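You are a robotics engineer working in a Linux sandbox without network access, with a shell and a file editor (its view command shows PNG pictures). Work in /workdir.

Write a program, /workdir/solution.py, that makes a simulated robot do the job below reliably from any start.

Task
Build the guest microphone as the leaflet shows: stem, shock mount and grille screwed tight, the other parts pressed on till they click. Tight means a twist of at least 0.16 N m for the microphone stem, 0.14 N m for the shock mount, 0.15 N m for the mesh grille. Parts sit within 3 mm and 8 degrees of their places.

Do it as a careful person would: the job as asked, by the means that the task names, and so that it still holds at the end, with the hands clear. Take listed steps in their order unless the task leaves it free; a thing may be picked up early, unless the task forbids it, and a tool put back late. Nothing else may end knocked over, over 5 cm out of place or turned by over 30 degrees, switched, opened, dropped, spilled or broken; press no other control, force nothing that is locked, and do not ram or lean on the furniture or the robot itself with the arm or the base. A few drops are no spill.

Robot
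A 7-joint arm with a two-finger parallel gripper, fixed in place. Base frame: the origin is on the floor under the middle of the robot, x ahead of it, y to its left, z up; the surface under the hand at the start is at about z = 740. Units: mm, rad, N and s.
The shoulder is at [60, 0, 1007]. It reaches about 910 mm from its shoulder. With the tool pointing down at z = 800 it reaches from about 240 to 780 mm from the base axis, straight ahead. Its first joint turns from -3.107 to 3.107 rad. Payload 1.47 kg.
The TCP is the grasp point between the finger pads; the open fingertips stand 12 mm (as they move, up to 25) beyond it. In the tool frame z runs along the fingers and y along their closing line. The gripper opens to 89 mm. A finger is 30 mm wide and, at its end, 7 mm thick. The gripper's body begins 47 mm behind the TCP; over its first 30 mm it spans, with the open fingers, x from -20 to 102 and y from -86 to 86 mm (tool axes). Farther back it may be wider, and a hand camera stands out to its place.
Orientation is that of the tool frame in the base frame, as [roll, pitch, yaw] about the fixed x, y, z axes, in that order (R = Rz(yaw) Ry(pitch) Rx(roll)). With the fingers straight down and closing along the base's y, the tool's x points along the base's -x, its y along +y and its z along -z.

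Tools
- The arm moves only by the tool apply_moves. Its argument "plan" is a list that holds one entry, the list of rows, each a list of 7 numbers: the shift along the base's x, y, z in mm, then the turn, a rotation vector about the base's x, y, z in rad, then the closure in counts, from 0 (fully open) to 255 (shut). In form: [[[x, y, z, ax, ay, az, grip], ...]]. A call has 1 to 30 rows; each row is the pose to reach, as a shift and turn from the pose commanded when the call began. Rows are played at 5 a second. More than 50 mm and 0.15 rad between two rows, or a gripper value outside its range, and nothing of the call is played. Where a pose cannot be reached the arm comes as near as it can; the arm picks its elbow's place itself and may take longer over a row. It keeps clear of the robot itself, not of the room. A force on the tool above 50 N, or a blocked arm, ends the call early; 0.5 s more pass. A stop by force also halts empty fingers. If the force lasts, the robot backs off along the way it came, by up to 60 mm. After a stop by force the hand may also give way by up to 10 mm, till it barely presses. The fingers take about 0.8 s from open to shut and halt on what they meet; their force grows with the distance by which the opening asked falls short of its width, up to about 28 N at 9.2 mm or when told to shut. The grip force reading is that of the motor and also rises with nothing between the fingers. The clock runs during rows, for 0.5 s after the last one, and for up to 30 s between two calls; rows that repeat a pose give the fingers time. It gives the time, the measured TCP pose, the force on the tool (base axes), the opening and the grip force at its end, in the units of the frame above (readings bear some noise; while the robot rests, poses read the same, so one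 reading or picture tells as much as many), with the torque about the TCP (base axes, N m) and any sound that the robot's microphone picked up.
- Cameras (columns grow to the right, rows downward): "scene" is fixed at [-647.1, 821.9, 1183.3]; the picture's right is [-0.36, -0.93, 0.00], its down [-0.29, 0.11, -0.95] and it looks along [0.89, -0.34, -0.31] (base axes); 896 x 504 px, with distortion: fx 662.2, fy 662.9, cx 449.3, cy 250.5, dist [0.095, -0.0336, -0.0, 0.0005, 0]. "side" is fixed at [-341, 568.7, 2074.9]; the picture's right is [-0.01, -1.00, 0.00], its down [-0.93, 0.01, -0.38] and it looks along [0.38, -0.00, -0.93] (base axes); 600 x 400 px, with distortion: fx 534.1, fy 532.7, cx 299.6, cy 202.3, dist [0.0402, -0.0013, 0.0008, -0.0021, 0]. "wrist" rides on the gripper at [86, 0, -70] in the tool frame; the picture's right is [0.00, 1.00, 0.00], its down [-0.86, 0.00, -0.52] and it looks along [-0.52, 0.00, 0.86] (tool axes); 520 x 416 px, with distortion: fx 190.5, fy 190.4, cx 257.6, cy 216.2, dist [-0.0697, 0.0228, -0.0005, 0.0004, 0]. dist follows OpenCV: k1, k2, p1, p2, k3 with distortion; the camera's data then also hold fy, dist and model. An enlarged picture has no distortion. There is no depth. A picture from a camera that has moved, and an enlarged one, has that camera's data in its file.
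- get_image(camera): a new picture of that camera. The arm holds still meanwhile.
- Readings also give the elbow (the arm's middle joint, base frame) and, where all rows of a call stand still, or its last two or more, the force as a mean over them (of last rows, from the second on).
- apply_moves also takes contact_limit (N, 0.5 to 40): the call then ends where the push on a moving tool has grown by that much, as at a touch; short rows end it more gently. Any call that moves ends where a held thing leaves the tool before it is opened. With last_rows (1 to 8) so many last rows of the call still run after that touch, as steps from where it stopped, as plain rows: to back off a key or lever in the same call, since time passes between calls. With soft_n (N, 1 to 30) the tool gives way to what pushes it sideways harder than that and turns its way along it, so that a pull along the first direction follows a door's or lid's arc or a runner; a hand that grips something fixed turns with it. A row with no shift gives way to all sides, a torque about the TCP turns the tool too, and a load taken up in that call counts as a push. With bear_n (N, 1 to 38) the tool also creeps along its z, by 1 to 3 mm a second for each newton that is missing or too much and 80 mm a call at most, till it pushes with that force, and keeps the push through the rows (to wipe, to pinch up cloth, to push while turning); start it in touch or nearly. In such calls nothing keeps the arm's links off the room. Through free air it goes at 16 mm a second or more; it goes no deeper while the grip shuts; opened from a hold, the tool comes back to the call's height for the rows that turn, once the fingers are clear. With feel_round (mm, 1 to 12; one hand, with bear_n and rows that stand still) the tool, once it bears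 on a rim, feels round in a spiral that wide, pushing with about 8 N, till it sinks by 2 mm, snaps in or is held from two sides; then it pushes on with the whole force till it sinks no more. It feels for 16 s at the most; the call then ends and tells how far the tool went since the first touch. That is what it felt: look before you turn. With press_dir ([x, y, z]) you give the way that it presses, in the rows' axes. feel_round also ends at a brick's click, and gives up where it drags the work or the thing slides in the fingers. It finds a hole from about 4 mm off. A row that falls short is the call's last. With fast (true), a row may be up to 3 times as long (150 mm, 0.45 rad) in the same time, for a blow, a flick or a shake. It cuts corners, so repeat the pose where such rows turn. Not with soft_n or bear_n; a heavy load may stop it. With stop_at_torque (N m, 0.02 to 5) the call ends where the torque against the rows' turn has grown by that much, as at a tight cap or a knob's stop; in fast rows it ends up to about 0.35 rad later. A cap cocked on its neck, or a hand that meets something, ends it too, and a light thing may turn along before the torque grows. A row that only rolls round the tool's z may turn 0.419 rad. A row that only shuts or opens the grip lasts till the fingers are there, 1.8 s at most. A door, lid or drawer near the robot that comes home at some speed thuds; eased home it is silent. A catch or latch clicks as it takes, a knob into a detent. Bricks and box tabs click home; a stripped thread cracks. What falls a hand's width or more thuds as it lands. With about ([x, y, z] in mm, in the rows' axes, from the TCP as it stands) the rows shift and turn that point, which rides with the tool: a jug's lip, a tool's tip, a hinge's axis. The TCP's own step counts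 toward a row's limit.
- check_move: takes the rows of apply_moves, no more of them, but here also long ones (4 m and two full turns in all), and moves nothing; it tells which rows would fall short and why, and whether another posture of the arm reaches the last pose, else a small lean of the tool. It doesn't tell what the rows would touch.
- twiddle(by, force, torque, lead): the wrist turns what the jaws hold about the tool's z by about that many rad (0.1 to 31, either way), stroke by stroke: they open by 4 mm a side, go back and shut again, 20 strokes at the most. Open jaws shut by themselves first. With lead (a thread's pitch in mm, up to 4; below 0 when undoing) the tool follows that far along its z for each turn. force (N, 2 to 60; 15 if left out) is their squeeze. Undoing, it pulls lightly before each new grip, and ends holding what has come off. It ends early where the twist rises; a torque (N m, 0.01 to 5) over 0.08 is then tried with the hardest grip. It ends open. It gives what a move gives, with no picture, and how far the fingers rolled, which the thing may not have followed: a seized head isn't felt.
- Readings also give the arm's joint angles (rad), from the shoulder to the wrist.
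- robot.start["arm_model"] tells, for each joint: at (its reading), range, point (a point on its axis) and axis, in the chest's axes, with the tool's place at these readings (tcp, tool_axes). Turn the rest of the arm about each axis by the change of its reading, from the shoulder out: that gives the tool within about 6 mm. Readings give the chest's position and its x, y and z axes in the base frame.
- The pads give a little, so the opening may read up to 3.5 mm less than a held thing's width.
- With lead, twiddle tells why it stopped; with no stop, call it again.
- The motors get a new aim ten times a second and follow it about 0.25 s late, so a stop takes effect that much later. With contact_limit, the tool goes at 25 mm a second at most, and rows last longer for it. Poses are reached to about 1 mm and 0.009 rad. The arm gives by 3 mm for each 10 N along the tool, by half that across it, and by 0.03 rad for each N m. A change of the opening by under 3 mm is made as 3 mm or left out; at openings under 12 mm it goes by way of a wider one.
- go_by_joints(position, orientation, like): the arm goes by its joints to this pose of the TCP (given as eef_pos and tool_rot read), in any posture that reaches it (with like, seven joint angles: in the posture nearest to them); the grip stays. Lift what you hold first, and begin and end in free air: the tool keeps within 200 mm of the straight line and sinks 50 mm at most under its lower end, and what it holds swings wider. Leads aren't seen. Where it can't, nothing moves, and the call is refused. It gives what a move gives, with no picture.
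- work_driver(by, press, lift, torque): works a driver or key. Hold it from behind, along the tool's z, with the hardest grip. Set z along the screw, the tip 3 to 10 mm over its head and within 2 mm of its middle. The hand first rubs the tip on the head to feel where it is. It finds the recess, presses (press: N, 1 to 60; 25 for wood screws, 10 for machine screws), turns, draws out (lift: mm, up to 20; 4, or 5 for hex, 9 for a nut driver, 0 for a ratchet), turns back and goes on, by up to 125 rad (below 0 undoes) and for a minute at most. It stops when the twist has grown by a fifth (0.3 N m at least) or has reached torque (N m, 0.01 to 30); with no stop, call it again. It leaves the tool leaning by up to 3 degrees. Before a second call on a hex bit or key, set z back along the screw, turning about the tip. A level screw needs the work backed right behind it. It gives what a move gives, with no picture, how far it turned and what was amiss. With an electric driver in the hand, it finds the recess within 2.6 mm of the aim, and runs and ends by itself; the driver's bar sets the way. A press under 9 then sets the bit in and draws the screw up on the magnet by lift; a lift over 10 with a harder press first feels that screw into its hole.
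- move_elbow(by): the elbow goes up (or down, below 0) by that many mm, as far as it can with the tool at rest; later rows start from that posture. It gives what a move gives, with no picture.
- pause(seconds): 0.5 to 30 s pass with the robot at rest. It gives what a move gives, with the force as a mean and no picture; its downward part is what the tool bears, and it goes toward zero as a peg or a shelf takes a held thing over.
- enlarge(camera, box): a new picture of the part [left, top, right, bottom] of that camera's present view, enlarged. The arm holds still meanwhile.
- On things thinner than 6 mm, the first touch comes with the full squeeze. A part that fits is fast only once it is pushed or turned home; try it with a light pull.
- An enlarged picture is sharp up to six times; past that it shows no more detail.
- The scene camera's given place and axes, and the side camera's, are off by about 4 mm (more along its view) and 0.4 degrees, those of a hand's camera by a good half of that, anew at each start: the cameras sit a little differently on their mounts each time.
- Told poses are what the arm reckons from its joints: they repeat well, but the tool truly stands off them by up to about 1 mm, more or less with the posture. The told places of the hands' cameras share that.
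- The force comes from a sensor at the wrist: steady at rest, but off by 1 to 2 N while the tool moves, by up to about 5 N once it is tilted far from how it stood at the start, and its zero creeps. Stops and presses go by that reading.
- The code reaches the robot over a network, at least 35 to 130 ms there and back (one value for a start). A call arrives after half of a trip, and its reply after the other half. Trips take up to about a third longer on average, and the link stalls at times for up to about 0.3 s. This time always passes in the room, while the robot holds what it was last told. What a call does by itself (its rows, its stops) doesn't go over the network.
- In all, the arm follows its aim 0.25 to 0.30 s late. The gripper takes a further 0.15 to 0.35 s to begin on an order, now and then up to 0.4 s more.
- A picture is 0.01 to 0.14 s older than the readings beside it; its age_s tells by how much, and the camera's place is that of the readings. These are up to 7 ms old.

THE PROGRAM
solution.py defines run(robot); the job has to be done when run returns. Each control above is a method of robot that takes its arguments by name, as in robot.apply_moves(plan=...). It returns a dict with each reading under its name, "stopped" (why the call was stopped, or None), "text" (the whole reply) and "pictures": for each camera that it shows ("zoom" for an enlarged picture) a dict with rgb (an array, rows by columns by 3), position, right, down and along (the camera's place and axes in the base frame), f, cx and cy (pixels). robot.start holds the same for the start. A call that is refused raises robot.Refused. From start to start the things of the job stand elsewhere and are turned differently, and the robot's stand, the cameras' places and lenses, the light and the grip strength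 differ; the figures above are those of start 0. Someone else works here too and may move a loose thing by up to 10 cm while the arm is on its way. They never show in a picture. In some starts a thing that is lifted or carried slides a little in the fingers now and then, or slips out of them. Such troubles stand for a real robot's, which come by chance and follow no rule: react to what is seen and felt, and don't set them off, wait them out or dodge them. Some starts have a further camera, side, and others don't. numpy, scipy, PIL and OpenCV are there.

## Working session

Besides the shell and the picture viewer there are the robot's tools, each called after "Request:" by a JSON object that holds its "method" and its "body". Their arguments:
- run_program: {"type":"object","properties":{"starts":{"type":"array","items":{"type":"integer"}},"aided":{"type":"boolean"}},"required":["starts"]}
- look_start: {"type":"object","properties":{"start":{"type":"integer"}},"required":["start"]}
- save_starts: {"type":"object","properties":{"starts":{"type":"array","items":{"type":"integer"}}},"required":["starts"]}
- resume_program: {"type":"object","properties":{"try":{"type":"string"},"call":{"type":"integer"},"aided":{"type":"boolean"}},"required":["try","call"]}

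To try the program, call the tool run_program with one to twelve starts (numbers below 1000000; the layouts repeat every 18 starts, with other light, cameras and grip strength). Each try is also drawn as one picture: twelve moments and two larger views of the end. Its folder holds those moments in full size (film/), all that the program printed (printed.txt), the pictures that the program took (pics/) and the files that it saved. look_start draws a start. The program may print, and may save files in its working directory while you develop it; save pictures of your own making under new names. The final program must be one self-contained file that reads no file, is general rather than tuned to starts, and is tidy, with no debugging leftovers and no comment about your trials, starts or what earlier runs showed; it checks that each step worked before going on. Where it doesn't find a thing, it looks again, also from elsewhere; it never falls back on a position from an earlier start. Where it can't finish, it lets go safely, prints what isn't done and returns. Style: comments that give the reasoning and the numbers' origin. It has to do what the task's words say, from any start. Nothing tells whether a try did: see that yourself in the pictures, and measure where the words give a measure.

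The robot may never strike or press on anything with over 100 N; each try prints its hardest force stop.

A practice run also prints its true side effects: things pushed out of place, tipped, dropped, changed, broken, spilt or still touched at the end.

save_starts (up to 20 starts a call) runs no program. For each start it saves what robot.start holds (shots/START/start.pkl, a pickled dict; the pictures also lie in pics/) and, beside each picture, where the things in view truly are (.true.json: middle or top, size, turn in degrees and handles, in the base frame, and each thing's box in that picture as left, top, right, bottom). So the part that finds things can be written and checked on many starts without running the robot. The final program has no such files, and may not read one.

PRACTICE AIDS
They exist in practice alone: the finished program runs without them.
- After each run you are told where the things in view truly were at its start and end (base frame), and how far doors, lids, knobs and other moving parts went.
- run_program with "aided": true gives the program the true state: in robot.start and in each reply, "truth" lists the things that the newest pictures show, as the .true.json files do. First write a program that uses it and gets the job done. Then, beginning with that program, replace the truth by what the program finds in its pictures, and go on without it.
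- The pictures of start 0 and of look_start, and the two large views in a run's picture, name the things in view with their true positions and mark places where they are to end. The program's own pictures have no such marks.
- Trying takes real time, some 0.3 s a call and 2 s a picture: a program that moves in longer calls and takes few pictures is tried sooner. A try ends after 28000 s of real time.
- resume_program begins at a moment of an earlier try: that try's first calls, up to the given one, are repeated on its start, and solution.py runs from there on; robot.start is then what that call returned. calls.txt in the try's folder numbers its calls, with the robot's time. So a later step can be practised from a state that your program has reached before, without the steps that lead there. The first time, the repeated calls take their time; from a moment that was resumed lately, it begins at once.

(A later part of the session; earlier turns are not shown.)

```bash
cd /workdir; ls; wc -l src/*; cat mk.sh exp.sh; cat src/a_geometry.py src/b_things.py
```

```text
__pycache__
cal.pkl
col.pkl
collect.py
d0.txt
d1.txt
data.py
dev.py
dims.py
dims2.py
exp.sh
harness.py
lib0.py
meas.py
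mk.sh
mont.py
o0.txt
o1.txt
pics
poses.pkl
runs
shots
showdata.py
solution.py
src
src_bak2
start0
survey.py
t1.py
t2.py
t2.txt
t3.py
t4.py
t5.py
t6.py
t7.py
t8.py
t9.py
v
x1.py
  108 src/a_geometry.py
  311 src/b_things.py
  312 src/c_arm.py
  303 src/d_vision.py
  256 src/e_eyes.py
  388 src/f_job.py
 1678 total
#!/bin/bash
# mk.sh dev|final
cd /workdir
if [ "$1" = final ]; then cat src/0_head.py src/[a-z]_*.py > solution.py; else cat src/[a-z]_*.py harness.py > solution.py; fi
python -m py_compile solution.py
#!/bin/bash
cd /workdir; cat src/[a-z]_*.py $1 > solution.py; python -m py_compile solution.py
from contextlib import suppress
from copy import copy
from dataclasses import dataclass
from functools import cached_property
from itertools import product

import cv2
import numpy as np
from numpy.linalg import inv
from scipy.spatial.transform import Rotation


class Setback(Exception):
    """A step did not work out; the caller may look again and retry."""


class Cramped(Setback):
    """The arm stopped short of the robot's own body."""


class Slipped(Setback):
    """The part has left the fingers."""


# ----------------------------------------------------------------------------------------------
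# Poses: 4 x 4 matrices in mm, one or a stack of them
# ----------------------------------------------------------------------------------------------

EX, EY, UP = np.eye(3)


def pose(position=(0, 0, 0), turn=(0, 0, 0)):
    """The pose at a position, turned by a rotation vector."""
    position, turn = np.broadcast_arrays(np.asarray(position, float), np.asarray(turn, float))
    result = np.zeros(position.shape[:-1] + (4, 4))
    matrices = Rotation.from_rotvec(np.array(turn).reshape(-1, 3)).as_matrix()
    result[..., :3, :3] = matrices.reshape(turn.shape + (3,))
    result[..., :3, 3] = position
    result[..., 3, 3] = 1
    return result


def turned(axis, angles):
    return pose(turn=np.multiply.outer(angles, axis))


def shifted(frame, shift):
    return pose(shift) @ frame


def place_of(frame):
    return frame[..., :3, 3]


def axis_of(frame):
    return frame[..., :3, 2]


def heading_of(frame):
    return np.arctan2(frame[..., 1, 0], frame[..., 0, 0])


def tilt_of(frame):
    return np.arccos(np.clip(frame[..., 2, 2], -1, 1))


def carry(frame, points):
    """Points given in a frame (or in each of a stack of frames), in the frame's parent."""
    return points @ np.swapaxes(frame[..., :3, :3], -1, -2) + frame[..., None, :3, 3]


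def step_between(start, end):
    """Shift and rotation vector, in the base's axes, that lead from one pose to another."""
    turn = end[..., :3, :3] @ np.swapaxes(start[..., :3, :3], -1, -2)
    vector = Rotation.from_matrix(turn.reshape(-1, 3, 3)).as_rotvec().reshape(turn.shape[:-1])
    return np.concatenate([place_of(end) - place_of(start), vector], axis=-1)


def stepped(start, step):
    result = pose(turn=step[..., 3:]) @ start
    result[..., :3, 3] = place_of(start) + step[..., :3]
    return result


def length(vectors):
    return np.linalg.norm(vectors, axis=-1)


def unit(vectors):
    return vectors / np.maximum(length(vectors), 1e-9)[..., None]


def wrapped(angles):
    return (angles + np.pi) % (2 * np.pi) - np.pi


def full_circle(count):
    return np.arange(count) * 2 * np.pi / count


def grid(*axes):
    return np.stack(np.meshgrid(*axes, indexing="ij"), axis=-1).reshape(-1, len(axes))


def midpoints(span, spacing):
    """Evenly spread fractions of a span, about one for each spacing."""
    count = max(1, round(span / spacing))
    return (np.arange(count) + 0.5) / count


# ----------------------------------------------------------------------------------------------
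# Shapes: one description serves to see a thing and to keep clear of it
# ----------------------------------------------------------------------------------------------

BOARD, WOOD, STEEL, BLACK, GREY, WHITE, BLUE, GOLD, ORANGE, CAVITY = range(10)


class Loft:
    """A rectangular core (none, for a round thing), swept up z with a changing radius round it.

    The profile lists (radius, height, colour of the surface that ends there), from the middle of
    the underside to the middle of the top. A hole is drawn as a dark disc over its mouth.
    """

    def __init__(self, profile, core=(0, 0), at=(0, 0, 0), turn=(0, 0, 0)):
        self.frame, self.core = pose(at, turn), np.array(core, float)
        self.corners = np.array([(0, profile[0][1])] + [corner[:2] for corner in profile], float)
        self.colours = [corner[2] for corner in profile]
        self.inner, self.outward = self._ring()
        along = unit(np.diff(self.corners, axis=0))
        self.normals = [self.outward * rise - UP * spread for spread, rise in along]

    def moved(self, shift):
        other = copy(self)
        other.frame = shifted(self.frame, shift)
        return other

    def _ring(self):
        """Points round the core, and the outward direction at each."""
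        inner, angles = [], []
        signs = np.array([[1, 1], [-1, 1], [-1, -1], [1, -1], [1, 1]])
        for quarter, (here, onward) in enumerate(zip(signs * self.core, signs[1:] * self.core)):
            side = np.linspace(here, onward, int(length(onward - here) / 2) + 1)[1:]
            inner += [here] * 17 + list(side)
            angles += list(quarter + np.arange(17) / 16) + [quarter + 1] * len(side)
        angles, flat = np.array(angles) * np.pi / 2, np.zeros(len(angles))
        return np.c_[inner, flat], np.c_[np.cos(angles), np.sin(angles), flat]

    def _rim(self, index):
        radius, height = self.corners[index]
        return self.inner * (radius > 0) + self.outward * radius + UP * height

    def _rows(self, band, spacing):
        low, high = self._rim(band), self._rim(band + 1)
        return [low + (high - low) * t for t in midpoints(length(high - low).max(), spacing)]

    @staticmethod
    def _thinned(row, spacing):
        along = np.append(0, np.cumsum(length(np.diff(row, axis=0))))
        return np.searchsorted(along, midpoints(along[-1], spacing) * along[-1])

    def _placed(self, points, directions, *numbers):
        columns = [carry(self.frame, points)] + [d @ self.frame[:3, :3].T for d in directions]
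        return np.column_stack(columns + [np.broadcast_to(n, len(points)) for n in numbers])

    def spots(self, spacing):
        """Surface samples as rows of point, normal, colour and area."""
        for band, colour in enumerate(self.colours):
            rows = self._rows(band, spacing)
            width = length(self._rim(band + 1) - self._rim(band)).mean() / len(rows)
            for row in rows:
                keep = self._thinned(row, spacing)
                area = width * length(np.diff(row, axis=0)).sum() / len(keep)
                yield self._placed(row[keep], [self.normals[band][keep]], colour, area)

    def edges(self, spacing):
        """Edge samples as rows of point, tangent, the two faces' normals, and whether the edge
        shows as a line when it is not on the outline."""
        for index in range(1, len(self.colours)):
            rim, below, above = self._rim(index), self.normals[index - 1], self.normals[index]
            keep = self._thinned(rim, min(spacing, 0.35 * (self.corners[index, 0] + self.core[0])))
            marked = self.colours[index - 1] != self.colours[index] or below[0] @ above[0] < 0.3
            tangents = np.cross(UP, self.outward[keep])
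            yield self._placed(rim[keep], [tangents, below[keep], above[keep]], marked)
        for band, normals in enumerate(self.normals):
            if self.corners[band + 1, 1] - self.corners[band, 1] > 2.5:  # a wall can be an outline
                bends = length(np.roll(normals, -1, axis=0) - normals) > 1e-6
                tangents = unit(self._rim(band + 1) - self._rim(band))[bends]
                faces = [normals[bends], np.roll(normals, -1, axis=0)[bends]]
                for row in self._rows(band, spacing):
                    yield self._placed(row[bends], [tangents, *faces], False)

    def distance(self, points):
        """Distance from the solid, below zero inside it."""
        local = carry(inv(self.frame), points)
        beyond = np.abs(local[:, :2]) - self.core
        radial = length(np.maximum(beyond, 0)) + np.minimum(beyond.max(1), 0)
        least = np.full(len(points), np.inf)
        for (r0, z0), (r1, z1) in zip(self.corners, self.corners[1:]):
            if z1 > z0:
                height = np.clip(local[:, 2], z0, z1)
                aside = radial - np.interp(height, (z0, z1), (r0, r1))
                over = local[:, 2] - height
                least = np.minimum(least, np.where(over, np.hypot(aside.clip(0), over), aside))
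        return least


def block(size, colour, top=None, **placing):
    """A box that stands on its origin."""
    profile = [(0.2, 0, colour), (0.2, size[2], colour), (0, size[2], top or colour)]
    return Loft(profile, core=np.array(size[:2]) / 2 - 0.2, **placing)


def farthest_out(points):
    """The points that stand out in some direction; they span the outline from any side."""
    directions = np.random.default_rng(0).normal(size=(400, 3))
    return np.unique(points[np.argmax(directions @ points.T, axis=1)], axis=0)


class Shape:
    def __init__(self, *lofts, spacing=2.5):
        self.lofts = lofts
        spots = np.concatenate([row for loft in lofts for row in loft.spots(spacing)])
        spots = spots[np.min([loft.distance(spots[:, :3]) for loft in lofts], axis=0) > -0.5]
        # 300 spots, drawn by area, are enough to score a pose by its colours.
        draw = np.random.default_rng(0).choice(len(spots), 300, p=spots[:, 7] / spots[:, 7].sum())
        self.spots, self.normals = spots[draw, :3], spots[draw, 3:6]
        self.colours = spots[draw, 6].astype(int)
        edges = [np.concatenate(list(loft.edges(spacing))) for loft in lofts]
        self.hulls = [farthest_out(rows[:, :3]) for rows in edges]
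        edges = np.concatenate(edges)
        self.edges, self.tangents, self.before, self.after = np.split(edges[:, :12], 4, axis=1)
        self.marked = edges[:, 12] > 0
        self.centre = (self.edges.min(0) + self.edges.max(0)) / 2
        self.radius = length(self.edges - self.centre).max()
        self.extremes = farthest_out(self.edges)

    def distance(self, frame, points, horizon):
        """Distance of points from the shape; beyond the horizon, from the ball round it."""
        local = carry(inv(frame), points.reshape(-1, 3))
        least = length(local - self.centre) - self.radius
        near = least < horizon
        least[near] = np.min([loft.distance(local[near]) for loft in self.lofts], axis=0)
        return least.reshape(points.shape[:-1])


# ----------------------------------------------------------------------------------------------
# The things. Sizes in mm are measured from close pictures.
# ----------------------------------------------------------------------------------------------

TABLE_Z = 740.0
BOARD_Z = 746.0
BOARD_SIZE = np.array([580.0, 260.0])
STUD_AT = np.array([28.0, 0.0, 0.0])  # on the foot
SOCKET_AT = np.array([-48.0, 0.0, 0.0])

BOARD_SHAPE = Shape(block((*BOARD_SIZE, BOARD_Z - TABLE_Z), BOARD), spacing=8)
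HOLDER_SHAPE = Shape(block((32, 40, 16), GREY))
LEAFLET_SHAPE = Shape(block((420, 306, 1), WHITE, at=(0, 76.5, 132.5), turn=EX * np.pi / 3),
                      spacing=8)
FOOT_SHAPE = Shape(
    Loft([(24, 0, BLACK), (26, 4, BLACK), (26, 15, BLACK), (25, 18, BLACK), (0, 18, GREY)],
         core=(54, 26)),
    block((18, 26, 16), BLACK, top=WHITE, at=SOCKET_AT + UP * 18),
    block((4.7, 12.8, 0.05), WHITE, top=BLACK, at=SOCKET_AT + UP * 34),
    Loft([(3.75, 18, STEEL), (3.75, 28, STEEL), (3, 29, STEEL), (0, 29, WHITE)], at=STUD_AT))
STEM_SHAPE = Shape(Loft([
    (15, 0, STEEL), (15, 19.5, STEEL), (8, 19.5, STEEL), (8, 56, STEEL), (11, 56, STEEL),
    (11, 60, STEEL), (3.75, 60, STEEL), (3.75, 70, STEEL), (0, 70, STEEL)]))
MOUNT_SHAPE = Shape(Loft([
    (15, 0, BLACK), (15, 14, BLACK), (29, 14, BLACK), (29, 43, BLACK), (28, 44, BLACK),
    (23, 44, GREY), (0, 44, BLACK)]))
BODY_SHAPE = Shape(Loft([
    (19, 0, BLUE), (21, 2, BLUE), (21, 34, BLUE), (21, 36, STEEL), (21, 71, BLUE), (21, 80, STEEL),
    (17.5, 80, BLUE), (17.5, 87, STEEL), (3.5, 87, STEEL), (3.5, 95, GOLD), (0, 95, GOLD)]))
CAPSULE_SHAPE = Shape(Loft([
    (4, 0, BLACK), (11, 0, GOLD), (11.5, 0.5, GOLD), (11.5, 21, GOLD), (10.5, 22, GOLD),
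    (9, 22, GOLD), (0, 22, WHITE)]), spacing=1.8)
GRILLE_SHAPE = Shape(Loft([
    (18, 0, BLACK), (21, 0, STEEL), (21.5, 39, GREY), (19.5, 45, STEEL), (0, 46, WHITE)]))
FOAM_SHAPE = Shape(Loft([
    (22, 0, CAVITY), (27, 0, ORANGE), (29, 2, ORANGE), (29, 45, ORANGE), (28.3, 50, ORANGE),
    (26, 54.5, ORANGE), (19, 57.3, ORANGE), (0, 58, ORANGE)]))
SCREEN_SHAPE = Shape(
    block((4, 12, 16), STEEL),
    block((12.5, 16, 26.5), BLACK, at=UP * 16),
    Loft([(2.75, 42.5, STEEL), (2.75, 142, STEEL), (0, 142, STEEL)]),
    Loft([(35, -4, GREY), (39, -4, BLACK), (40, -3, BLACK), (40, 3, BLACK), (39, 4, BLACK),
          (35, 4, BLACK), (0, 4, GREY)], at=UP * 182, turn=EY * np.pi / 2))


def stances(shape, *turns):
    """The shape turned in these ways, with its middle at the origin."""
    return np.concatenate([np.reshape(turn, (-1, 4, 4)) for turn in turns]) @ pose(-shape.centre)


@dataclass(eq=False)
class Thing:
    name: str
    shape: Shape
    stances: np.ndarray = None  # the ways in which it may be found resting, in the board's axes
    blob: float = 0.0  # radius of the patch of its colours that it makes from above
    shake: tuple = (4, 4, 3, 0.12, 0.12, 0.12)  # how far off (mm, rad) a guess at its pose may be
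    pose: np.ndarray = None  # None while its place is not known

    @property
    def centre(self):
        return carry(self.pose, self.shape.centre[None])[0]


@dataclass(eq=False)
class Part(Thing):
    seat: np.ndarray = None  # where the middle of its underside belongs, on the foot
    entry: float = 0.0  # how far over that it first meets what it goes on
    rest: float = 0.0  # how far over it the part comes to rest, till it is screwed or pressed
    width: float = 0.0  # between the pads
    waist: float = 0.0  # the height on its axis at which the fingers take it
    other_grips: tuple = ()  # more widths and waists, for when it lies awkwardly
    round: bool = True
    twist: float = 0.0  # that makes it tight (N m); none for a part that clicks
    lead: float = 0.0  # of its thread
    crown: float = 0.0  # the height of the face on which fingertips can press it
    pin: float = 0.0  # the room that they leave between them there
    squeeze: float = 0.0  # the opening that holds it; shut for all but the soft foam


def round_part(name, shape, blob, seat, **facts):
    """A part that may stand, lean over an edge of the board, stand on its head or lie."""
    quarters, sixteenths = turned(UP, full_circle(4)), turned(UP, full_circle(16))
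    turns = (np.eye(4), quarters @ turned(EY, 0.25), turned(EY, np.pi),
             sixteenths @ turned(EY, np.pi / 2))
    return Part(name, shape, stances(shape, *turns), blob, seat=STUD_AT + UP * seat, **facts)


def make_parts():
    """The parts in the leaflet's order. Pads reach 12 mm past the waist, which leaves the
    fingertips 4 mm or more short of what the part goes on."""
    return [
        round_part("microphone stem", STEM_SHAPE, 18, seat=18, entry=11, rest=4, width=30,
                   waist=16, other_grips=((16, 38),), twist=0.16, lead=1.25),
        round_part("shock mount", MOUNT_SHAPE, 29, seat=78, entry=10, rest=4, width=58,
                   waist=24, twist=0.14, lead=1.25),
        round_part("microphone body", BODY_SHAPE, 28, seat=96, entry=26, rest=2, width=42,
                   waist=58, other_grips=((42, 40), (42, 20)), crown=87, pin=16),
        round_part("microphone capsule", CAPSULE_SHAPE, 12, seat=183, entry=8, rest=3, width=23,
                   waist=16, crown=22),
        round_part("mesh grille", GRILLE_SHAPE, 21, seat=176, entry=29, rest=3, width=43,
                   waist=26, twist=0.15, lead=1.0),
        round_part("foam cover", FOAM_SHAPE, 29, seat=178.5, entry=43.5, rest=2, width=58,
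                   waist=42, crown=58, squeeze=55),
        Part("pop screen", SCREEN_SHAPE, stances(SCREEN_SHAPE, turned(UP, full_circle(24)[:12])),
             18, (4, 4, 0.5, 0.01, 0.01, 0.15), seat=SOCKET_AT + UP * 18.5, entry=15.5, rest=3,
             width=8, waist=206, round=False, crown=222),
    ]


CELL = 4.0  # of the maps from above, which cover all that the arm can reach
MAP_CORNER = np.array([-900.0, -900.0])
MAP = np.pad(grid(*[np.arange(480) * CELL] * 2) + MAP_CORNER, [(0, 0), (0, 1)]).reshape(480, 480, 3)
CLUTTER_Z = TABLE_Z + 110  # unknown things count as this high; a heap of cloth is about 90


class Room:
    """Where things are believed to be."""

    def __init__(self):
        self.board = Thing("work board", BOARD_SHAPE)
        self.foot = Thing("microphone foot", FOOT_SHAPE)
        self.leaflet = Thing("leaflet", LEAFLET_SHAPE,
                             stances(LEAFLET_SHAPE, turned(UP, np.linspace(-0.6, 0.6, 11))), 0,
                             (15, 15, 0, 0, 0, 0.08))
        self.holder = Thing("pop screen's holder", HOLDER_SHAPE)
        self.parts = make_parts()
        self.built = []  # the parts that are home
        self.clutter = np.full(MAP.shape[:2], 1000.0)  # distance from anything unknown

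    def known(self, but=()):
        things = [self.foot, self.leaflet, self.holder, *self.parts]
        return [thing for thing in things if thing.pose is not None and thing not in but]

    def home(self, part):
        return self.foot.pose @ pose(part.seat)

    def place_foot(self, frame):
        self.foot.pose = frame
        for part in self.built:
            part.pose = None if frame is None else self.home(part)

    def assembly(self):
        """The foot with all that is built on it, as one thing to look for."""
        shape = Shape(*FOOT_SHAPE.lofts,
                      *[loft.moved(part.seat) for part in self.built for loft in part.shape.lofts])
        return Thing(self.foot.name, shape, stances(shape, turned(UP, full_circle(24))), 55,
                     (10, 10, 0, 0, 0, 0.15))

    def on_board(self, points):
        """Points in the board's frame: x along it, y away from the robot."""
        return carry(inv(self.board.pose), points.reshape(-1, 3)).reshape(points.shape)

    def beyond_board(self, points):
        """How far points lie outside the board's edge; below zero over the board."""
        return (np.abs(self.on_board(points)[..., :2]) - BOARD_SIZE / 2).max(-1)

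    def height(self, points):
        """Of points over the table or the board."""
        return points[..., 2] - np.where(self.beyond_board(points) < 0, BOARD_Z, TABLE_Z)

    def settled(self, shape, poses):
        """The poses, raised or lowered till the shape rests on the table or the board."""
        return shifted(poses, -self.height(carry(poses, shape.extremes)).min(-1)[..., None] * UP)

    def distance(self, points, ignore=(), horizon=30):
        """Distance of points from the nearest thing that stands on the table or the board."""
        cells = ((points[..., :2] - MAP_CORNER) / CELL).round().astype(int).clip(0, len(MAP) - 1)
        least = np.hypot(self.clutter[cells[..., 0], cells[..., 1]],
                         (points[..., 2] - CLUTTER_Z).clip(0))
        for thing in self.known(ignore):
            least = np.minimum(least, thing.shape.distance(thing.pose, points, horizon))
        return least
```

```bash
cd /workdir; cat src/c_arm.py
```

```text
# ----------------------------------------------------------------------------------------------
# The arm
# ----------------------------------------------------------------------------------------------

FULL_OPENING = 89.0
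FINGER_HALF_WIDTH = 15.0
HAND_DOWN = turned(EY, np.pi)  # fingers down; the camera is on the -x side and looks along +x
SAFE_Z = 1040.0  # TCP height at which the fingertips pass 10 mm or more over the leaflet


def tip_reach(opening):
    """How far the fingertips stand beyond the TCP: 12 mm open, 25 shut, on 55 mm links."""
    return np.sqrt(55.0 ** 2 - (opening / 2 - 9.0) ** 2) - 30.0


def box_points(x, y, z, spacing):
    """Points on the faces of a box with the given ranges."""
    axes = [np.linspace(a, b, int(np.ceil(abs(b - a) / spacing)) + 1) for a, b in (x, y, z)]
    points = grid(*axes)
    return points[np.any((points == points.min(0)) | (points == points.max(0)), axis=1)]


def gripper_pieces(opening):
    """The gripper's outside in the tool frame, from the data sheet and from pictures of it."""
    tip, pad = tip_reach(opening), opening / 2
    width = (-FINGER_HALF_WIDTH, FINGER_HALF_WIDTH)
    finger = np.concatenate([box_points(width, (pad, pad + 7), (tip - 16, tip), 8),
                             box_points(width, (pad, pad + 14), (tip - 60, tip - 28), 16)])
    knuckle = box_points((-12, 12), (pad + 14, pad + 42), (-90, tip - 60), 24)
    palm = box_points((-24, 24), (-48, 48), (-75, -47), 24)
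    return [finger, finger * [1, -1, 1], knuckle, knuckle * [1, -1, 1], palm]


def hand_points(opening):
    return np.concatenate([
        *gripper_pieces(opening),
        box_points((-38, 38), (-52, 52), (-150, -95), 28),  # housing
        box_points((-38, 38), (-58, 58), (-200, -170), 39),  # flange and its plug
        box_points((72, 104), (-17, 17), (-102, -60), 17),  # camera
        box_points((50, 80), (-15, 15), (-135, -115), 30),  # its bracket
    ])


LINK_RADII = np.array([55.0] * 7 + [60, 55, 48])
# A mast stands on the robot at about (-105, 170). The upper arm meets it with the first joint at
# 1.85, and turns of the hand can add 0.3 to what is planned.
MAST_SIDE = 1.55


class Kinematics:
    """The arm's joints, for many poses at once, with the elbow upright (third joint at zero)."""

    def __init__(self, start):
        model = start["arm_model"]
        chest = pose(start["chest position"])
        chest[:3, :3] = np.transpose(start["chest axes"])
        tool = pose(model["tcp"])
        tool[:3, :3] = np.transpose(model["tool_axes"])
        self.tool = chest @ tool
        self.readings = np.array(model["at"])
        self.points = carry(chest, np.array(model["point"]))
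        self.axes = unit(np.array(model["axis"]) @ chest[:3, :3].T)
        # Plans stay off the stops, the stretched elbow and the straight wrist (sixth joint at
        # zero), where the wrist would flip.
        self.low, self.high = (np.array(model["range"]) + [0.08, -0.08]).T
        self.low[3], self.low[5] = 0.45, 0.25

    def forward(self, joints):
        """Tool poses, and a point and the direction of each joint's axis."""
        frame = np.tile(np.eye(4), (len(joints), 1, 1))
        points, axes = [], []
        for point, axis, change in zip(self.points, self.axes, (joints - self.readings).T):
            points.append(carry(frame, point[None])[:, 0])
            axes.append(frame[:, :3, :3] @ axis)
            frame = frame @ pose(point) @ turned(axis, change) @ pose(-point)
        return frame @ self.tool, np.stack(points, axis=1), np.stack(axes, axis=1)

    def follow(self, tools, seed):
        """Joint angles near the seed for each tool pose (damped least squares), and which fit."""
        joints = np.array(np.broadcast_to(seed, (len(tools), 7)))
        joints[:, 0] += joints[:, 2]
        joints[:, 2] = 0
        scale = np.array([1 / 300] * 3 + [1] * 3)  # 300 mm weigh as much as a radian
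        active = np.arange(len(tools))
        for _ in range(40):
            reached, points, axes = self.forward(joints[active])
            error = step_between(reached, tools[active]) * scale
            far = length(error) > 5e-4
            if not far.any():
                return joints, np.ones(len(tools), bool)
            levers = np.cross(axes, place_of(reached)[:, None] - points)
            jacobian = (np.concatenate([levers, axes], axis=2) * scale)[far]
            jacobian[:, 2] = 0
            normal = jacobian @ np.swapaxes(jacobian, 1, 2) + 1e-3 * np.eye(7)
            change = np.linalg.solve(normal, jacobian @ error[far, :, None])[..., 0]
            active = active[far]
            joints[active] += change / np.maximum(1, np.abs(change).max(1, keepdims=True) / 0.4)
        return joints, ~np.isin(np.arange(len(tools)), active)

    def solve(self, tools):
        """Joint angles for each tool pose, and which of them are usable."""
        away = place_of(tools) - 250 * axis_of(tools) - self.points[0]  # shoulder to wrist
        seed = np.tile([0.0, 0.3, 0.0, 1.7, 0.0, 1.2, 0.0], (len(tools), 1))
        seed[:, 0] = np.arctan2(away[:, 1], away[:, 0])
        seed[:, 6] = wrapped(seed[:, 0] - heading_of(tools))
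        joints, fits = self.follow(tools, seed)
        joints[:, [0, 4, 6]] = wrapped(joints[:, [0, 4, 6]])
        return joints, fits & np.all((joints > self.low) & (joints < self.high), axis=1)

    def link_centres(self, joints):
        """Centres of balls that hold the forearm, the elbow and the wrist."""
        tools, points, axes = self.forward(joints)
        forearm = [points[:, 5] - axes[:, 4] * back for back in range(0, 350, 57)]
        return np.stack(forearm + [points[:, 3], points[:, 6],
                                   place_of(tools) - 240 * axis_of(tools)], axis=1)


class Arm:
    """Moves the hand through what is known of the room, and keeps the last readings."""

    def __init__(self, robot, room):
        self.robot, self.room = robot, room
        self.kinematics = Kinematics(robot.start)
        self.asked_opening = FULL_OPENING
        self.held = None  # the part in the fingers
        self.hold = None  # its pose in the tool frame
        self.held_width = 0.0
        self.clicks = 0  # heard so far
        self.read(robot.start)

    def read(self, reply):
        self.reply = reply
        turn = Rotation.from_euler("xyz", reply["tool_rot"]).as_rotvec()
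        self.tool = pose(reply["eef_pos"], turn)
        self.joints = np.array(reply["joint angles"])
        self.opening = reply["gripper_width"]
        self.clicks += any(sound in str(reply.get("heard")) for sound in ("snap", "click"))
        if self.held:
            self.held.pose = self.tool @ self.hold

    def take_hold(self, part, hold):
        self.held, self.hold = part, hold
        part.pose = self.tool @ hold

    def play(self, steps, **options):
        """Runs rows (shift and turn from here) and tells whether a stop ended them."""
        closure = np.clip(255 * (1 - self.asked_opening / FULL_OPENING), 0, 255)
        rows = [[*map(float, step), float(closure)] for step in steps]
        try:
            self.read(self.robot.apply_moves(plan=[rows], **options))
        except self.robot.Refused as refusal:
            raise Setback(f"a move was refused ({refusal})") from refusal
        stop = self.reply["stopped"] or ""
        if self.held and ("left the tool" in stop or self.opening < self.held_width / 2):
            self.held = None
            raise Slipped("it slipped out of the fingers")
        if "robot's body" in stop:
            raise Cramped("the arm came too near the robot's body")
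        if "passed its limit" in stop or "blocked" in stop:
            raise Setback("the hand met something")
        return bool(stop)

    def set_opening(self, opening):
        self.asked_opening = min(opening, FULL_OPENING)
        self.play(np.zeros((1, 6)))

    def raise_elbow(self):
        """Turns of the hand make the elbow drift, perhaps towards the mast; this undoes that."""
        self.read(self.robot.move_elbow(by=80))

    def glide(self, *legs):
        """Runs along chains of close poses, easing off at the end of each chain."""
        path, stalls = np.concatenate([self._eased(leg) for leg in legs]), 0
        while len(path):
            if self.joints[0] > MAST_SIDE - 0.2 and self.joints[2] < -0.15:
                self.raise_elbow()
            steps = step_between(self.tool, path[:30 if not stalls else 2])
            # Rotation vectors jump at half a turn, so a call ends short of that.
            count = int(np.argmax(np.append(length(steps[:, 3:]) > 2.4, True)))
            try:
                self.play(steps[:count])
            except Cramped:  # go on from there in short calls, with the elbow raised between them
                stalls += 1
                if stalls > 2:
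                    raise
                left = step_between(self.tool, path[:count])
                path = path[np.argmin(length(left[:, :3]) + 300 * length(left[:, 3:])):]
                continue
            if length(place_of(self.tool) - place_of(path[count - 1])) > 12:
                raise Setback("the arm fell short of its aim")
            path = path[count:]

    @staticmethod
    def _eased(leg):
        steps = step_between(leg[:-1], leg[1:])
        # A row may go 50 mm and 0.15 rad; the rest is room for the arm's lag.
        cost = np.maximum(length(steps[:, :3]) / 45, length(steps[:, 3:]) / 0.115) + 1e-9
        along = np.append(0, np.cumsum(cost))
        paces = np.array([0.5] + [1.0] * max(0, int(np.ceil(along[-1] - 1.3))) + [0.6, 0.2])
        marks = np.interp(np.cumsum(paces) / paces.sum() * along[-1], along, np.arange(len(leg)))
        index = np.minimum(marks.astype(int), len(steps) - 1)
        return stepped(leg[index], steps[index] * (marks - index)[:, None])

    def slide(self, target):
        """A straight move."""
        self.glide(np.stack([self.tool, target]))

    def feel(self, target, pace=20.0, force=3.5):
        """A straight move, by pace mm a row, that ends at a touch; tells whether it did.

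        The force reads up to 2 N off on the move, so a lighter touch could not be trusted.
        """
        step = step_between(self.tool, target)
        count = int(np.clip(np.ceil(max(length(step[:3]) / pace, length(step[3:]) / 0.1)), 1, 30))
        return self.play(np.outer(np.arange(1, count + 1) / count, step), contact_limit=force)

    def moving_points(self):
        points = hand_points(self.opening)
        if self.held:
            shape = self.held.shape
            points = np.r_[points, carry(self.hold, np.r_[shape.extremes, shape.spots[:100]])]
        return points

    def gaps(self, tools, joints, points, ignore=()):
        """For each pose: the gaps between things and the arm, which carries these points in its
        tool frame, and the arm's least height over the table."""
        room, ignore = self.room, (*ignore, self.held)
        links, hand = self.kinematics.link_centres(joints), carry(tools, points)
        column = length(hand[..., :2] - self.kinematics.points[0, :2]) - 75  # the arm's own foot
        gaps = np.c_[room.distance(links, ignore, horizon=90) - LINK_RADII,
                     np.minimum(room.distance(hand, ignore), column)]
        return gaps, np.minimum((room.height(links) - LINK_RADII).min(1), room.height(hand).min(1))

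    def ranked(self, paths, points, margin, ignore=(), merits=0.0):
        """Of short paths (a stack of stacks of poses), those that the arm can follow with a
        margin to all things. First come those with most air round them and least travel."""
        keep = np.flatnonzero(self.room.height(carry(paths, points)).min(axis=(1, 2)) > 1.5)
        if len(keep):
            joints, usable = self.kinematics.solve(paths[keep].reshape(-1, 4, 4))
            usable = usable.reshape(len(keep), -1).all(1)
            keep, joints = keep[usable], joints.reshape(len(keep), -1, 7)[usable]
        if not len(keep):
            return paths[keep]
        gaps, heights = self.gaps(paths[keep].reshape(-1, 4, 4), joints.reshape(-1, 7), points, ignore)
        gaps, heights = gaps.reshape(len(keep), -1), heights.reshape(len(keep), -1)
        free = (gaps.min(1) > margin) & (heights.min(1) > 1.5)
        cost = (np.sqrt(((30 - gaps).clip(0) ** 2).sum(1)) / 10
                + 2 * length(joints[:, 0] - self.joints)
                + 10 * (np.abs(joints[..., 6]).max(1) - 2.4).clip(0)  # the last joint near its stop
                + 60 * (joints[..., 0].max(1) - MAST_SIDE).clip(0)
                - np.broadcast_to(merits, len(paths))[keep])
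        return paths[keep[free][np.argsort(cost[free])]]

    def climb(self, tool, joints, points, inward):
        """The way up from a pose, perhaps sloping towards the robot, as far as it is in reach
        and has 12 mm of air (or, less a little, as much as at its foot). Gives poses and joints."""
        slope = UP + inward * unit((self.kinematics.points[0] - place_of(tool)) * (1, 1, 0))
        tools = shifted(tool, np.outer(np.arange(0, 460, 10), slope))
        joints, fits = self.kinematics.follow(tools, joints)
        gaps = self.gaps(tools, joints, points)[0].min(1)
        good = fits & (joints[:, 3] > 0.4) & (gaps >= min(12, gaps[0] - 2))
        count = 1 + np.argmin(np.append(good[1:], False))
        return tools[:count], joints[:count]

    def route(self, target):
        """Legs of the lowest free way to a pose: up, across by the joints, down. Or None."""
        kinematics, points = self.kinematics, self.moving_points()
        ends = (self.tool, self.joints), (target, kinematics.solve(target[None])[0][0])
        lowest = min(self.tool[2, 3], target[2, 3])
        for slopes in product((0, 0.7), repeat=2):
            climbs = [self.climb(*end, points, slope) for end, slope in zip(ends, slopes)]
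            for level in lowest + np.arange(0, 400, 30):
                (up, first), (down, last) = (
                    (tools[:count], joints[count - 1]) for tools, joints in climbs
                    for count in [max(1, np.sum(tools[:, 2, 3] < level + 5))])
                middle = np.linspace(first, last, int(np.abs(last - first).max() / 0.03) + 2)
                across = kinematics.forward(middle)[0]
                # Across, the hand keeps 18 mm of air (less only near an end that has less), and
                # stays over the height of loose parts, since one may have been moved unseen.
                gaps, heights = self.gaps(across, middle, points)
                gaps, way = gaps.min(1), np.abs(middle - first).max(1)
                needed = np.minimum(gaps[0] - 1 + 25 * way, gaps[-1] - 1 + 25 * (way[-1] - way))
                if np.all(gaps >= np.clip(needed, 3, 18)) and heights.min() > 64:
                    across[0], across[-1] = up[-1], down[-1]
                    return [leg for leg in (up, across, down[::-1]) if len(leg) > 1]
        return None

    def allows(self, poses):
        """Asks the robot whether it can follow these poses without meeting itself."""
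        rows, turn = [], np.zeros(3)
        for step in step_between(self.tool, poses):  # past half a turn, keep the way round
            ways = step[3:] + np.outer((0, -2 * np.pi), unit(step[3:]))
            turn = ways[np.argmin(length(ways - turn))]
            rows.append([*map(float, step[:3]), *map(float, turn), 0.0])
        try:
            return "fall short" not in self.robot.check_move(plan=[rows])["text"]
        except self.robot.Refused:
            return False

    def go_to_first(self, paths):
        """Goes to the start of the first of these paths to which there is a way; gives that path,
        or None."""
        for path in paths[:8]:
            legs = self.route(path[0])
            if legs:
                way = np.concatenate(legs)
                if self.allows(np.r_[way[np.linspace(0, len(way) - 1, 16).astype(int)], path]):
                    self.glide(*legs)
                    return path
        return None
```

```bash
cd /workdir; cat src/d_vision.py
```

```text
# ----------------------------------------------------------------------------------------------
# Seeing
# ----------------------------------------------------------------------------------------------

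# Colours as measured on the things: log of red over green, of blue over green and of brightness,
# each less that of the board in the same light; then the spread of each.
PALETTE = np.array([
    [0.01, 0.00, -0.10, 0.045, 0.03, 0.35],  # BOARD
    [0.47, -0.08, 0.20, 0.035, 0.035, 0.30],  # WOOD
    [0.33, 0.10, 0.15, 0.08, 0.06, 0.35],  # STEEL
    [0.34, 0.14, -0.65, 0.09, 0.05, 0.22],  # BLACK
    [0.33, 0.12, -0.20, 0.06, 0.05, 0.18],  # GREY
    [0.37, 0.09, 0.55, 0.04, 0.05, 0.22],  # WHITE
    [0.06, 0.38, -0.10, 0.07, 0.07, 0.30],  # BLUE
    [0.38, -0.38, -0.10, 0.12, 0.14, 0.40],  # GOLD
    [0.76, -0.38, 0.00, 0.07, 0.12, 0.25],  # ORANGE
    [0.78, -0.25, -0.65, 0.08, 0.12, 0.20],  # CAVITY
], np.float32)


def camera_pose(picture):
    frame = pose(picture["position"])
    frame[:3, :3] = np.transpose([picture[axis] for axis in ("right", "down", "along")])
    return frame


class View:
    """An enlarged (so undistorted) picture, and the camera's pose."""

    def __init__(self, picture, tint=None):
        # Logarithms make contrasts the same in light and shade; the 20 keeps black's grain down.
        self.logs = cv2.GaussianBlur(np.log(picture["rgb"].astype(np.float32) + 20), (0, 0), 0.9)
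        self.focal, self.middle = picture["f"], np.array([picture["cx"], picture["cy"]])
        self.frame = camera_pose(picture)
        self.tint = tint  # the board's colour in this camera

    @cached_property
    def tones(self):
        red, green, blue = np.moveaxis(self.logs, 2, 0)
        return np.dstack([red - green, blue - green, (red + green + blue) / 3])

    @property
    def green(self):
        """The board whatever the colour cast: its red is about 0.33 and its blue 0.17 under."""
        return (self.tones[..., 0] < -0.18) & (self.tones[..., 1] < -0.04)

    @cached_property
    def likeness(self):
        """For each pixel and colour, how much more it is like that than like the ground."""
        fits = np.dstack([np.exp(-0.5 * (((self.tones - self.tint - row[:3]) / row[3:]) ** 2).sum(2))
                          for row in PALETTE])
        rivals = fits[..., [BOARD, WOOD]].sum(2, keepdims=True) * (np.arange(len(PALETTE)) > WOOD)
        return fits / (fits + rivals + 0.04)

    @property
    def eye(self):
        return place_of(self.frame)

    def local(self, points):
        return (points - self.eye) @ self.frame[:3, :3]

    def pixels(self, points):
        local = self.local(points)
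        return self.middle + self.focal * local[..., :2] / np.maximum(local[..., 2:], 1)

    def sample(self, image, pixels):
        """An image's values at a 2-D array of pixels; NaN where they fall outside."""
        return cv2.remap(image, pixels.astype(np.float32), None, cv2.INTER_LINEAR,
                         borderMode=cv2.BORDER_CONSTANT, borderValue=[np.nan] * 4)


def hidden(points, eye, things):
    """Which of the points lie behind these things, as seen from the eye."""
    strides = np.r_[1.5, 3, 5, np.arange(8, 40, 4), np.arange(40, 300, 7)]
    rays = points[:, None] + unit(eye - points)[:, None] * strides[:, None]
    covered = np.zeros(len(points), bool)
    for thing in things:
        covered |= thing.shape.distance(thing.pose, rays, 0).min(1) < -0.5
    return covered


def visible_edges(thing, view, others):
    """Indices of the edge samples that should show in this view."""
    shape = thing.shape
    towards = unit(carry(inv(thing.pose), view.eye[None]) - shape.edges)
    faces = ((shape.before * towards).sum(1) > 0) * 1 + ((shape.after * towards).sum(1) > 0)
    chosen = np.flatnonzero((faces == 1) | (faces == 2) & shape.marked)
    # Edges that run towards the eye crowd together in the picture: thin them out to match.
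    crosswise = np.cumsum(length(np.cross(shape.tangents, towards))[chosen])
    chosen = chosen[np.diff(np.floor(crosswise), prepend=0) > 0]
    return chosen[~hidden(carry(thing.pose, shape.edges[chosen]), view.eye, [thing, *others])]


def edge_misses(view, points, tangents, reach):
    """Looks for the picture's edge within reach (mm) across each of these edge samples.

    Gives for those in the picture: the points, how far off the edge lies (mm), how clear it is
    (0 to 1), and the direction in which the point would have to go.
    """
    pixels = view.pixels(points)
    along = unit(view.pixels(points + 0.1 * tangents) - pixels)
    across = along[:, ::-1] * [1, -1]
    local = view.local(points)
    per_mm = view.focal / local[:, 2]
    offsets = np.linspace(-1, 1, 25) * np.maximum(reach * per_mm, 2.5)[:, None]
    line = pixels[:, None] + across[:, None] * offsets[..., None]
    slope = sum(side * view.sample(view.logs, line + (side * across + aside * along)[:, None])
                for side in (-1, 1) for aside in (-2, 0, 2)) / 3
    inside = np.isfinite(slope).all(axis=(1, 2))
    strength = np.nan_to_num(length(slope))
    # Steps of 0.15 (in logs, over 2 px) are well above the board's lines and the wood's grain.
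    clear = strength[:, 1:-1] ** 2 / (strength[:, 1:-1] ** 2 + 0.15 ** 2)
    peaks = (strength[:, 1:-1] >= strength[:, :-2]) & (strength[:, 1:-1] > strength[:, 2:])
    nearness = np.exp(-0.7 * np.linspace(-1, 1, 25)[1:-1] ** 2)
    rows, best = np.arange(len(points)), np.argmax(clear * peaks * nearness, axis=1)
    a, b, c = (strength[rows, best + k] for k in range(3))
    between = np.clip(0.5 * (c - a) / np.maximum(2 * b - a - c, 1e-6), -0.5, 0.5)
    miss = (offsets[rows, best + 1] + between * (offsets[:, 1] - offsets[:, 0])) / per_mm
    way = np.c_[across, -(across * local[:, :2]).sum(1) / local[:, 2]] @ view.frame[:3, :3].T
    return points[inside], miss[inside], (clear * peaks)[rows, best][inside], way[inside]


def fit_edges(thing, views, spread, others=(), reaches=(5, 4, 3, 2, 1.3, 1.3), camera_spread=0):
    """Moves the thing's pose till its edges lie on those of the pictures.

    The spread tells how far it may be off (shift in mm, turn in rad; 0 holds it). With a camera
    spread, the camera's seat on the hand is fitted too and the views are corrected. Gives the
    share of the edges that were found in place (NaN if too few are in view to tell), and the
    correction of the camera.
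    """
    spreads = np.r_[spread, np.broadcast_to(camera_spread, 6)]
    moved, correction, support = np.zeros(12), np.eye(4), 0.0
    for reach in reaches:
        rows, misses, clears = [], [], []
        for view in views:
            chosen = visible_edges(thing, view, others)
            if not len(chosen):
                continue
            points, miss, clear, way = edge_misses(
                view, carry(thing.pose, thing.shape.edges[chosen]),
                thing.shape.tangents[chosen] @ thing.pose[:3, :3].T, reach)
            seen_way = way @ view.frame[:3, :3]
            rows.append(np.c_[way, np.cross(points - thing.centre, way),
                              -seen_way, -np.cross(view.local(points), seen_way)] * spreads)
            misses.append(miss)
            clears.append(clear)
        if sum(map(len, misses)) < 12:
            return np.nan, correction
        rows, misses, clears = map(np.concatenate, (rows, misses, clears))
        step = np.zeros(12)
        for _ in range(4):  # reweighted least squares, so that stray edges count for little
            weights = clears / (1 + ((misses - rows @ step) / (0.3 * reach)) ** 2)
            normal = rows.T @ (rows * weights[:, None]) + np.eye(12)
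            step = np.linalg.solve(normal, rows.T @ (weights * misses) - moved)
        support = np.mean(clears * np.exp(-((misses - rows @ step) / 0.8) ** 2))
        moved, step, centre = moved + step, step * spreads, thing.centre
        thing.pose = pose(centre + step[:3], step[3:6]) @ pose(-centre) @ thing.pose
        correction = correction @ pose(step[6:9], step[9:])
        for view in views:
            view.frame = view.frame @ pose(step[6:9], step[9:])
    return support, correction


def hulls_of(things):
    return [carry(thing.pose, hull) for thing in things for hull in thing.shape.hulls]


def blanked(view, image, hulls):
    """A copy of an image of the view, with NaN where the solids round these point sets show."""
    mask = np.zeros(image.shape[:2], np.uint8)
    for points in hulls:
        points = points[view.local(points)[:, 2] > 10]
        if len(points) > 2:
            cv2.fillConvexPoly(mask, cv2.convexHull(view.pixels(points).astype(np.int32)), 1)
    image = image.astype(np.float32)
    image[cv2.dilate(mask, np.ones((5, 5), np.uint8)) > 0] = np.nan
    return image


def from_above(views, images, height):
    """The images as maps of a level plane; NaN where one does not show it."""
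    return np.array([view.sample(image, view.pixels(MAP + UP * height))
                     for view, image in zip(views, images)])


def known_mean(values, weights=1.0, axis=0, slack=1e-6):
    """A weighted mean that passes over NaN; slack pulls it to zero where little is known."""
    weights = weights * np.isfinite(values)
    return (np.nan_to_num(values) * weights).sum(axis) / (weights.sum(axis) + slack)


def green_patch(views):
    """Pose and size of the rectangle round the largest green patch on the table, or None."""
    maps = from_above(views, [view.green.astype(np.float32) for view in views], BOARD_Z)
    mask = (np.nan_to_num(maps).max(0) > 0.5).astype(np.uint8)
    mask = cv2.morphologyEx(mask, cv2.MORPH_OPEN, np.ones((3, 3), np.uint8))
    count, labels, stats, _ = cv2.connectedComponentsWithStats(mask)
    if count < 2 or stats[1:, cv2.CC_STAT_AREA].max() * CELL ** 2 < 0.1 * BOARD_SIZE.prod():
        return None
    cells = MAP[labels == 1 + np.argmax(stats[1:, cv2.CC_STAT_AREA])]
    middle, size, degrees = cv2.minAreaRect(cells[:, :2].astype(np.float32))
    frame = pose((*middle, TABLE_Z), UP * np.radians(degrees + 90 * (size[0] < size[1])))
    if frame[:2, 1] @ middle < 0:  # its y shall point away from the robot
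        frame = frame @ turned(UP, np.pi)
    return frame, np.sort(size)[::-1]


def colour_scores(shape, poses, view, likeness):
    """How well each pose has the thing's colours inside its outline, and not just outside.

    Gives the scores (1 at best) and the share of the thing that the view shows.
    """
    def look_up(points, colours):
        column, row = np.moveaxis(view.pixels(carry(poses, points)).round().astype(int), -1, 0)
        inside = (row >= 0) & (row < len(likeness)) & (column >= 0) & (column < likeness.shape[1])
        return np.where(inside, likeness[row * inside, column * inside, colours], np.nan)

    towards = unit(carry(inv(poses), view.eye[None])[:, 0] - shape.centre)
    facing = (towards @ shape.normals.T).clip(0)
    within = look_up(shape.spots, shape.colours)
    first = unit(np.cross(towards, (0.8, 0.6, 0.1)))
    outward = (np.cos(full_circle(20))[:, None] * first[:, None]
               + np.sin(full_circle(20))[:, None] * np.cross(towards, first)[:, None])
    halo = shape.extremes[np.argmax(outward @ shape.extremes.T, axis=2)]
    halo = halo + outward * (2.5 + shape.radius / 25)
    sides = np.roll(halo, -1, axis=1) - halo
    around = np.concatenate([look_up(halo + sides * t, -1) for t in (0.1, 0.3, 0.5, 0.7, 0.9)], 1)
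    scores = (known_mean(within, facing, axis=1)
              - known_mean(around, np.tile(length(sides), 5), axis=1))
    return scores, known_mean(np.isfinite(within), facing, axis=1)


class Search:
    """Looks for one thing in a set of views, leaving out where some other things show.

    Patches of its colours give places; there each stance is scored by colour, the best are shaken
    into better poses, and their edges decide.
    """

    def __init__(self, thing, views, room, left_out=()):
        self.thing, self.shape, self.views, self.room = thing, thing.shape, views, room
        self.images = []
        for view in views:  # with a last layer for any of its colours
            any_colour = view.likeness[..., np.unique(self.shape.colours)].max(2)
            image = np.dstack([view.likeness, any_colour])
            self.images.append(blanked(view, image, hulls_of(left_out)))

    def colour(self, poses):
        scores, shares = np.swapaxes([colour_scores(self.shape, poses, view, image)
                                      for view, image in zip(self.views, self.images)], 0, 1)
        return known_mean(scores, shares ** 2, slack=0.1)

    def places(self, allowed):
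        """The likeliest of the map's allowed cells: patches of its colours and about its size."""
        height = BOARD_Z + min(self.shape.centre[2], 18)
        layers = [image[..., -1].copy() for image in self.images]
        plan, size = known_mean(from_above(self.views, layers, height)), self.thing.blob / CELL
        blobs = (cv2.GaussianBlur(plan, (0, 0), 0.6 * size)
                 - cv2.GaussianBlur(plan, (0, 0), 1.5 * size))
        peaks = allowed & (blobs > 0.04) & (blobs == cv2.dilate(blobs, np.ones((7, 7), np.uint8)))
        return MAP[peaks][np.argsort(-blobs[peaks])[:5]]

    def guesses(self, places, offsets):
        """Rough poses at these places: the best standing, lying and upside-down ones."""
        kinds = np.round(tilt_of(self.thing.stances) / (np.pi / 2))
        found = []
        for place in places:
            poses = pose(place + offsets, UP * heading_of(self.room.board.pose))[:, None]
            poses = self.room.settled(self.shape, poses @ self.thing.stances)
            scores = self.colour(poses.reshape(-1, 4, 4)).reshape(poses.shape[:2])
            order = np.argsort(-scores.max(0))
            for kind in np.unique(kinds):
                found += [(scores[:, k].max(), poses[scores[:, k].argmax(), k])
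                          for k in order[kinds[order] == kind][:2]]
        found.sort(key=lambda entry: -entry[0])
        return [self.shaken(guess) for score, guess in found[:7] if score > 0.5 * found[0][0]]

    def shaken(self, guess):
        """Moves a pose to the mean of the best of many near ones, in narrowing rounds."""
        random = np.random.default_rng(0)

        def moved(steps):
            centre = carry(guess, self.shape.centre[None])[0]
            poses = pose(centre + steps[..., :3], steps[..., 3:]) @ pose(-centre) @ guess
            return self.room.settled(self.shape, poses)

        for width in (1, 0.6, 0.3):
            steps = random.normal(size=(100, 6)) * self.thing.shake * width
            guess = moved(steps[np.argsort(-self.colour(moved(steps)))[:12]].mean(0))
        return guess

    def best(self, guesses):
        """The merit (colour score plus share of edges found) and the pose of the best guess."""
        others, results = self.room.known(but=[self.thing]), [(0.0, None)]
        for guess in guesses:
            trial = Thing(self.thing.name, self.shape, pose=guess)
            support, _ = fit_edges(trial, self.views, self.thing.shake, others)
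            doubt = 0.1 * (tilt_of(trial.pose) > 2.4)  # parts are seldom left on their heads
            merit = self.colour(trial.pose[None])[0] + np.nan_to_num(support) - doubt
            results.append((merit, trial.pose))
        return max(results, key=lambda result: result[0])
```

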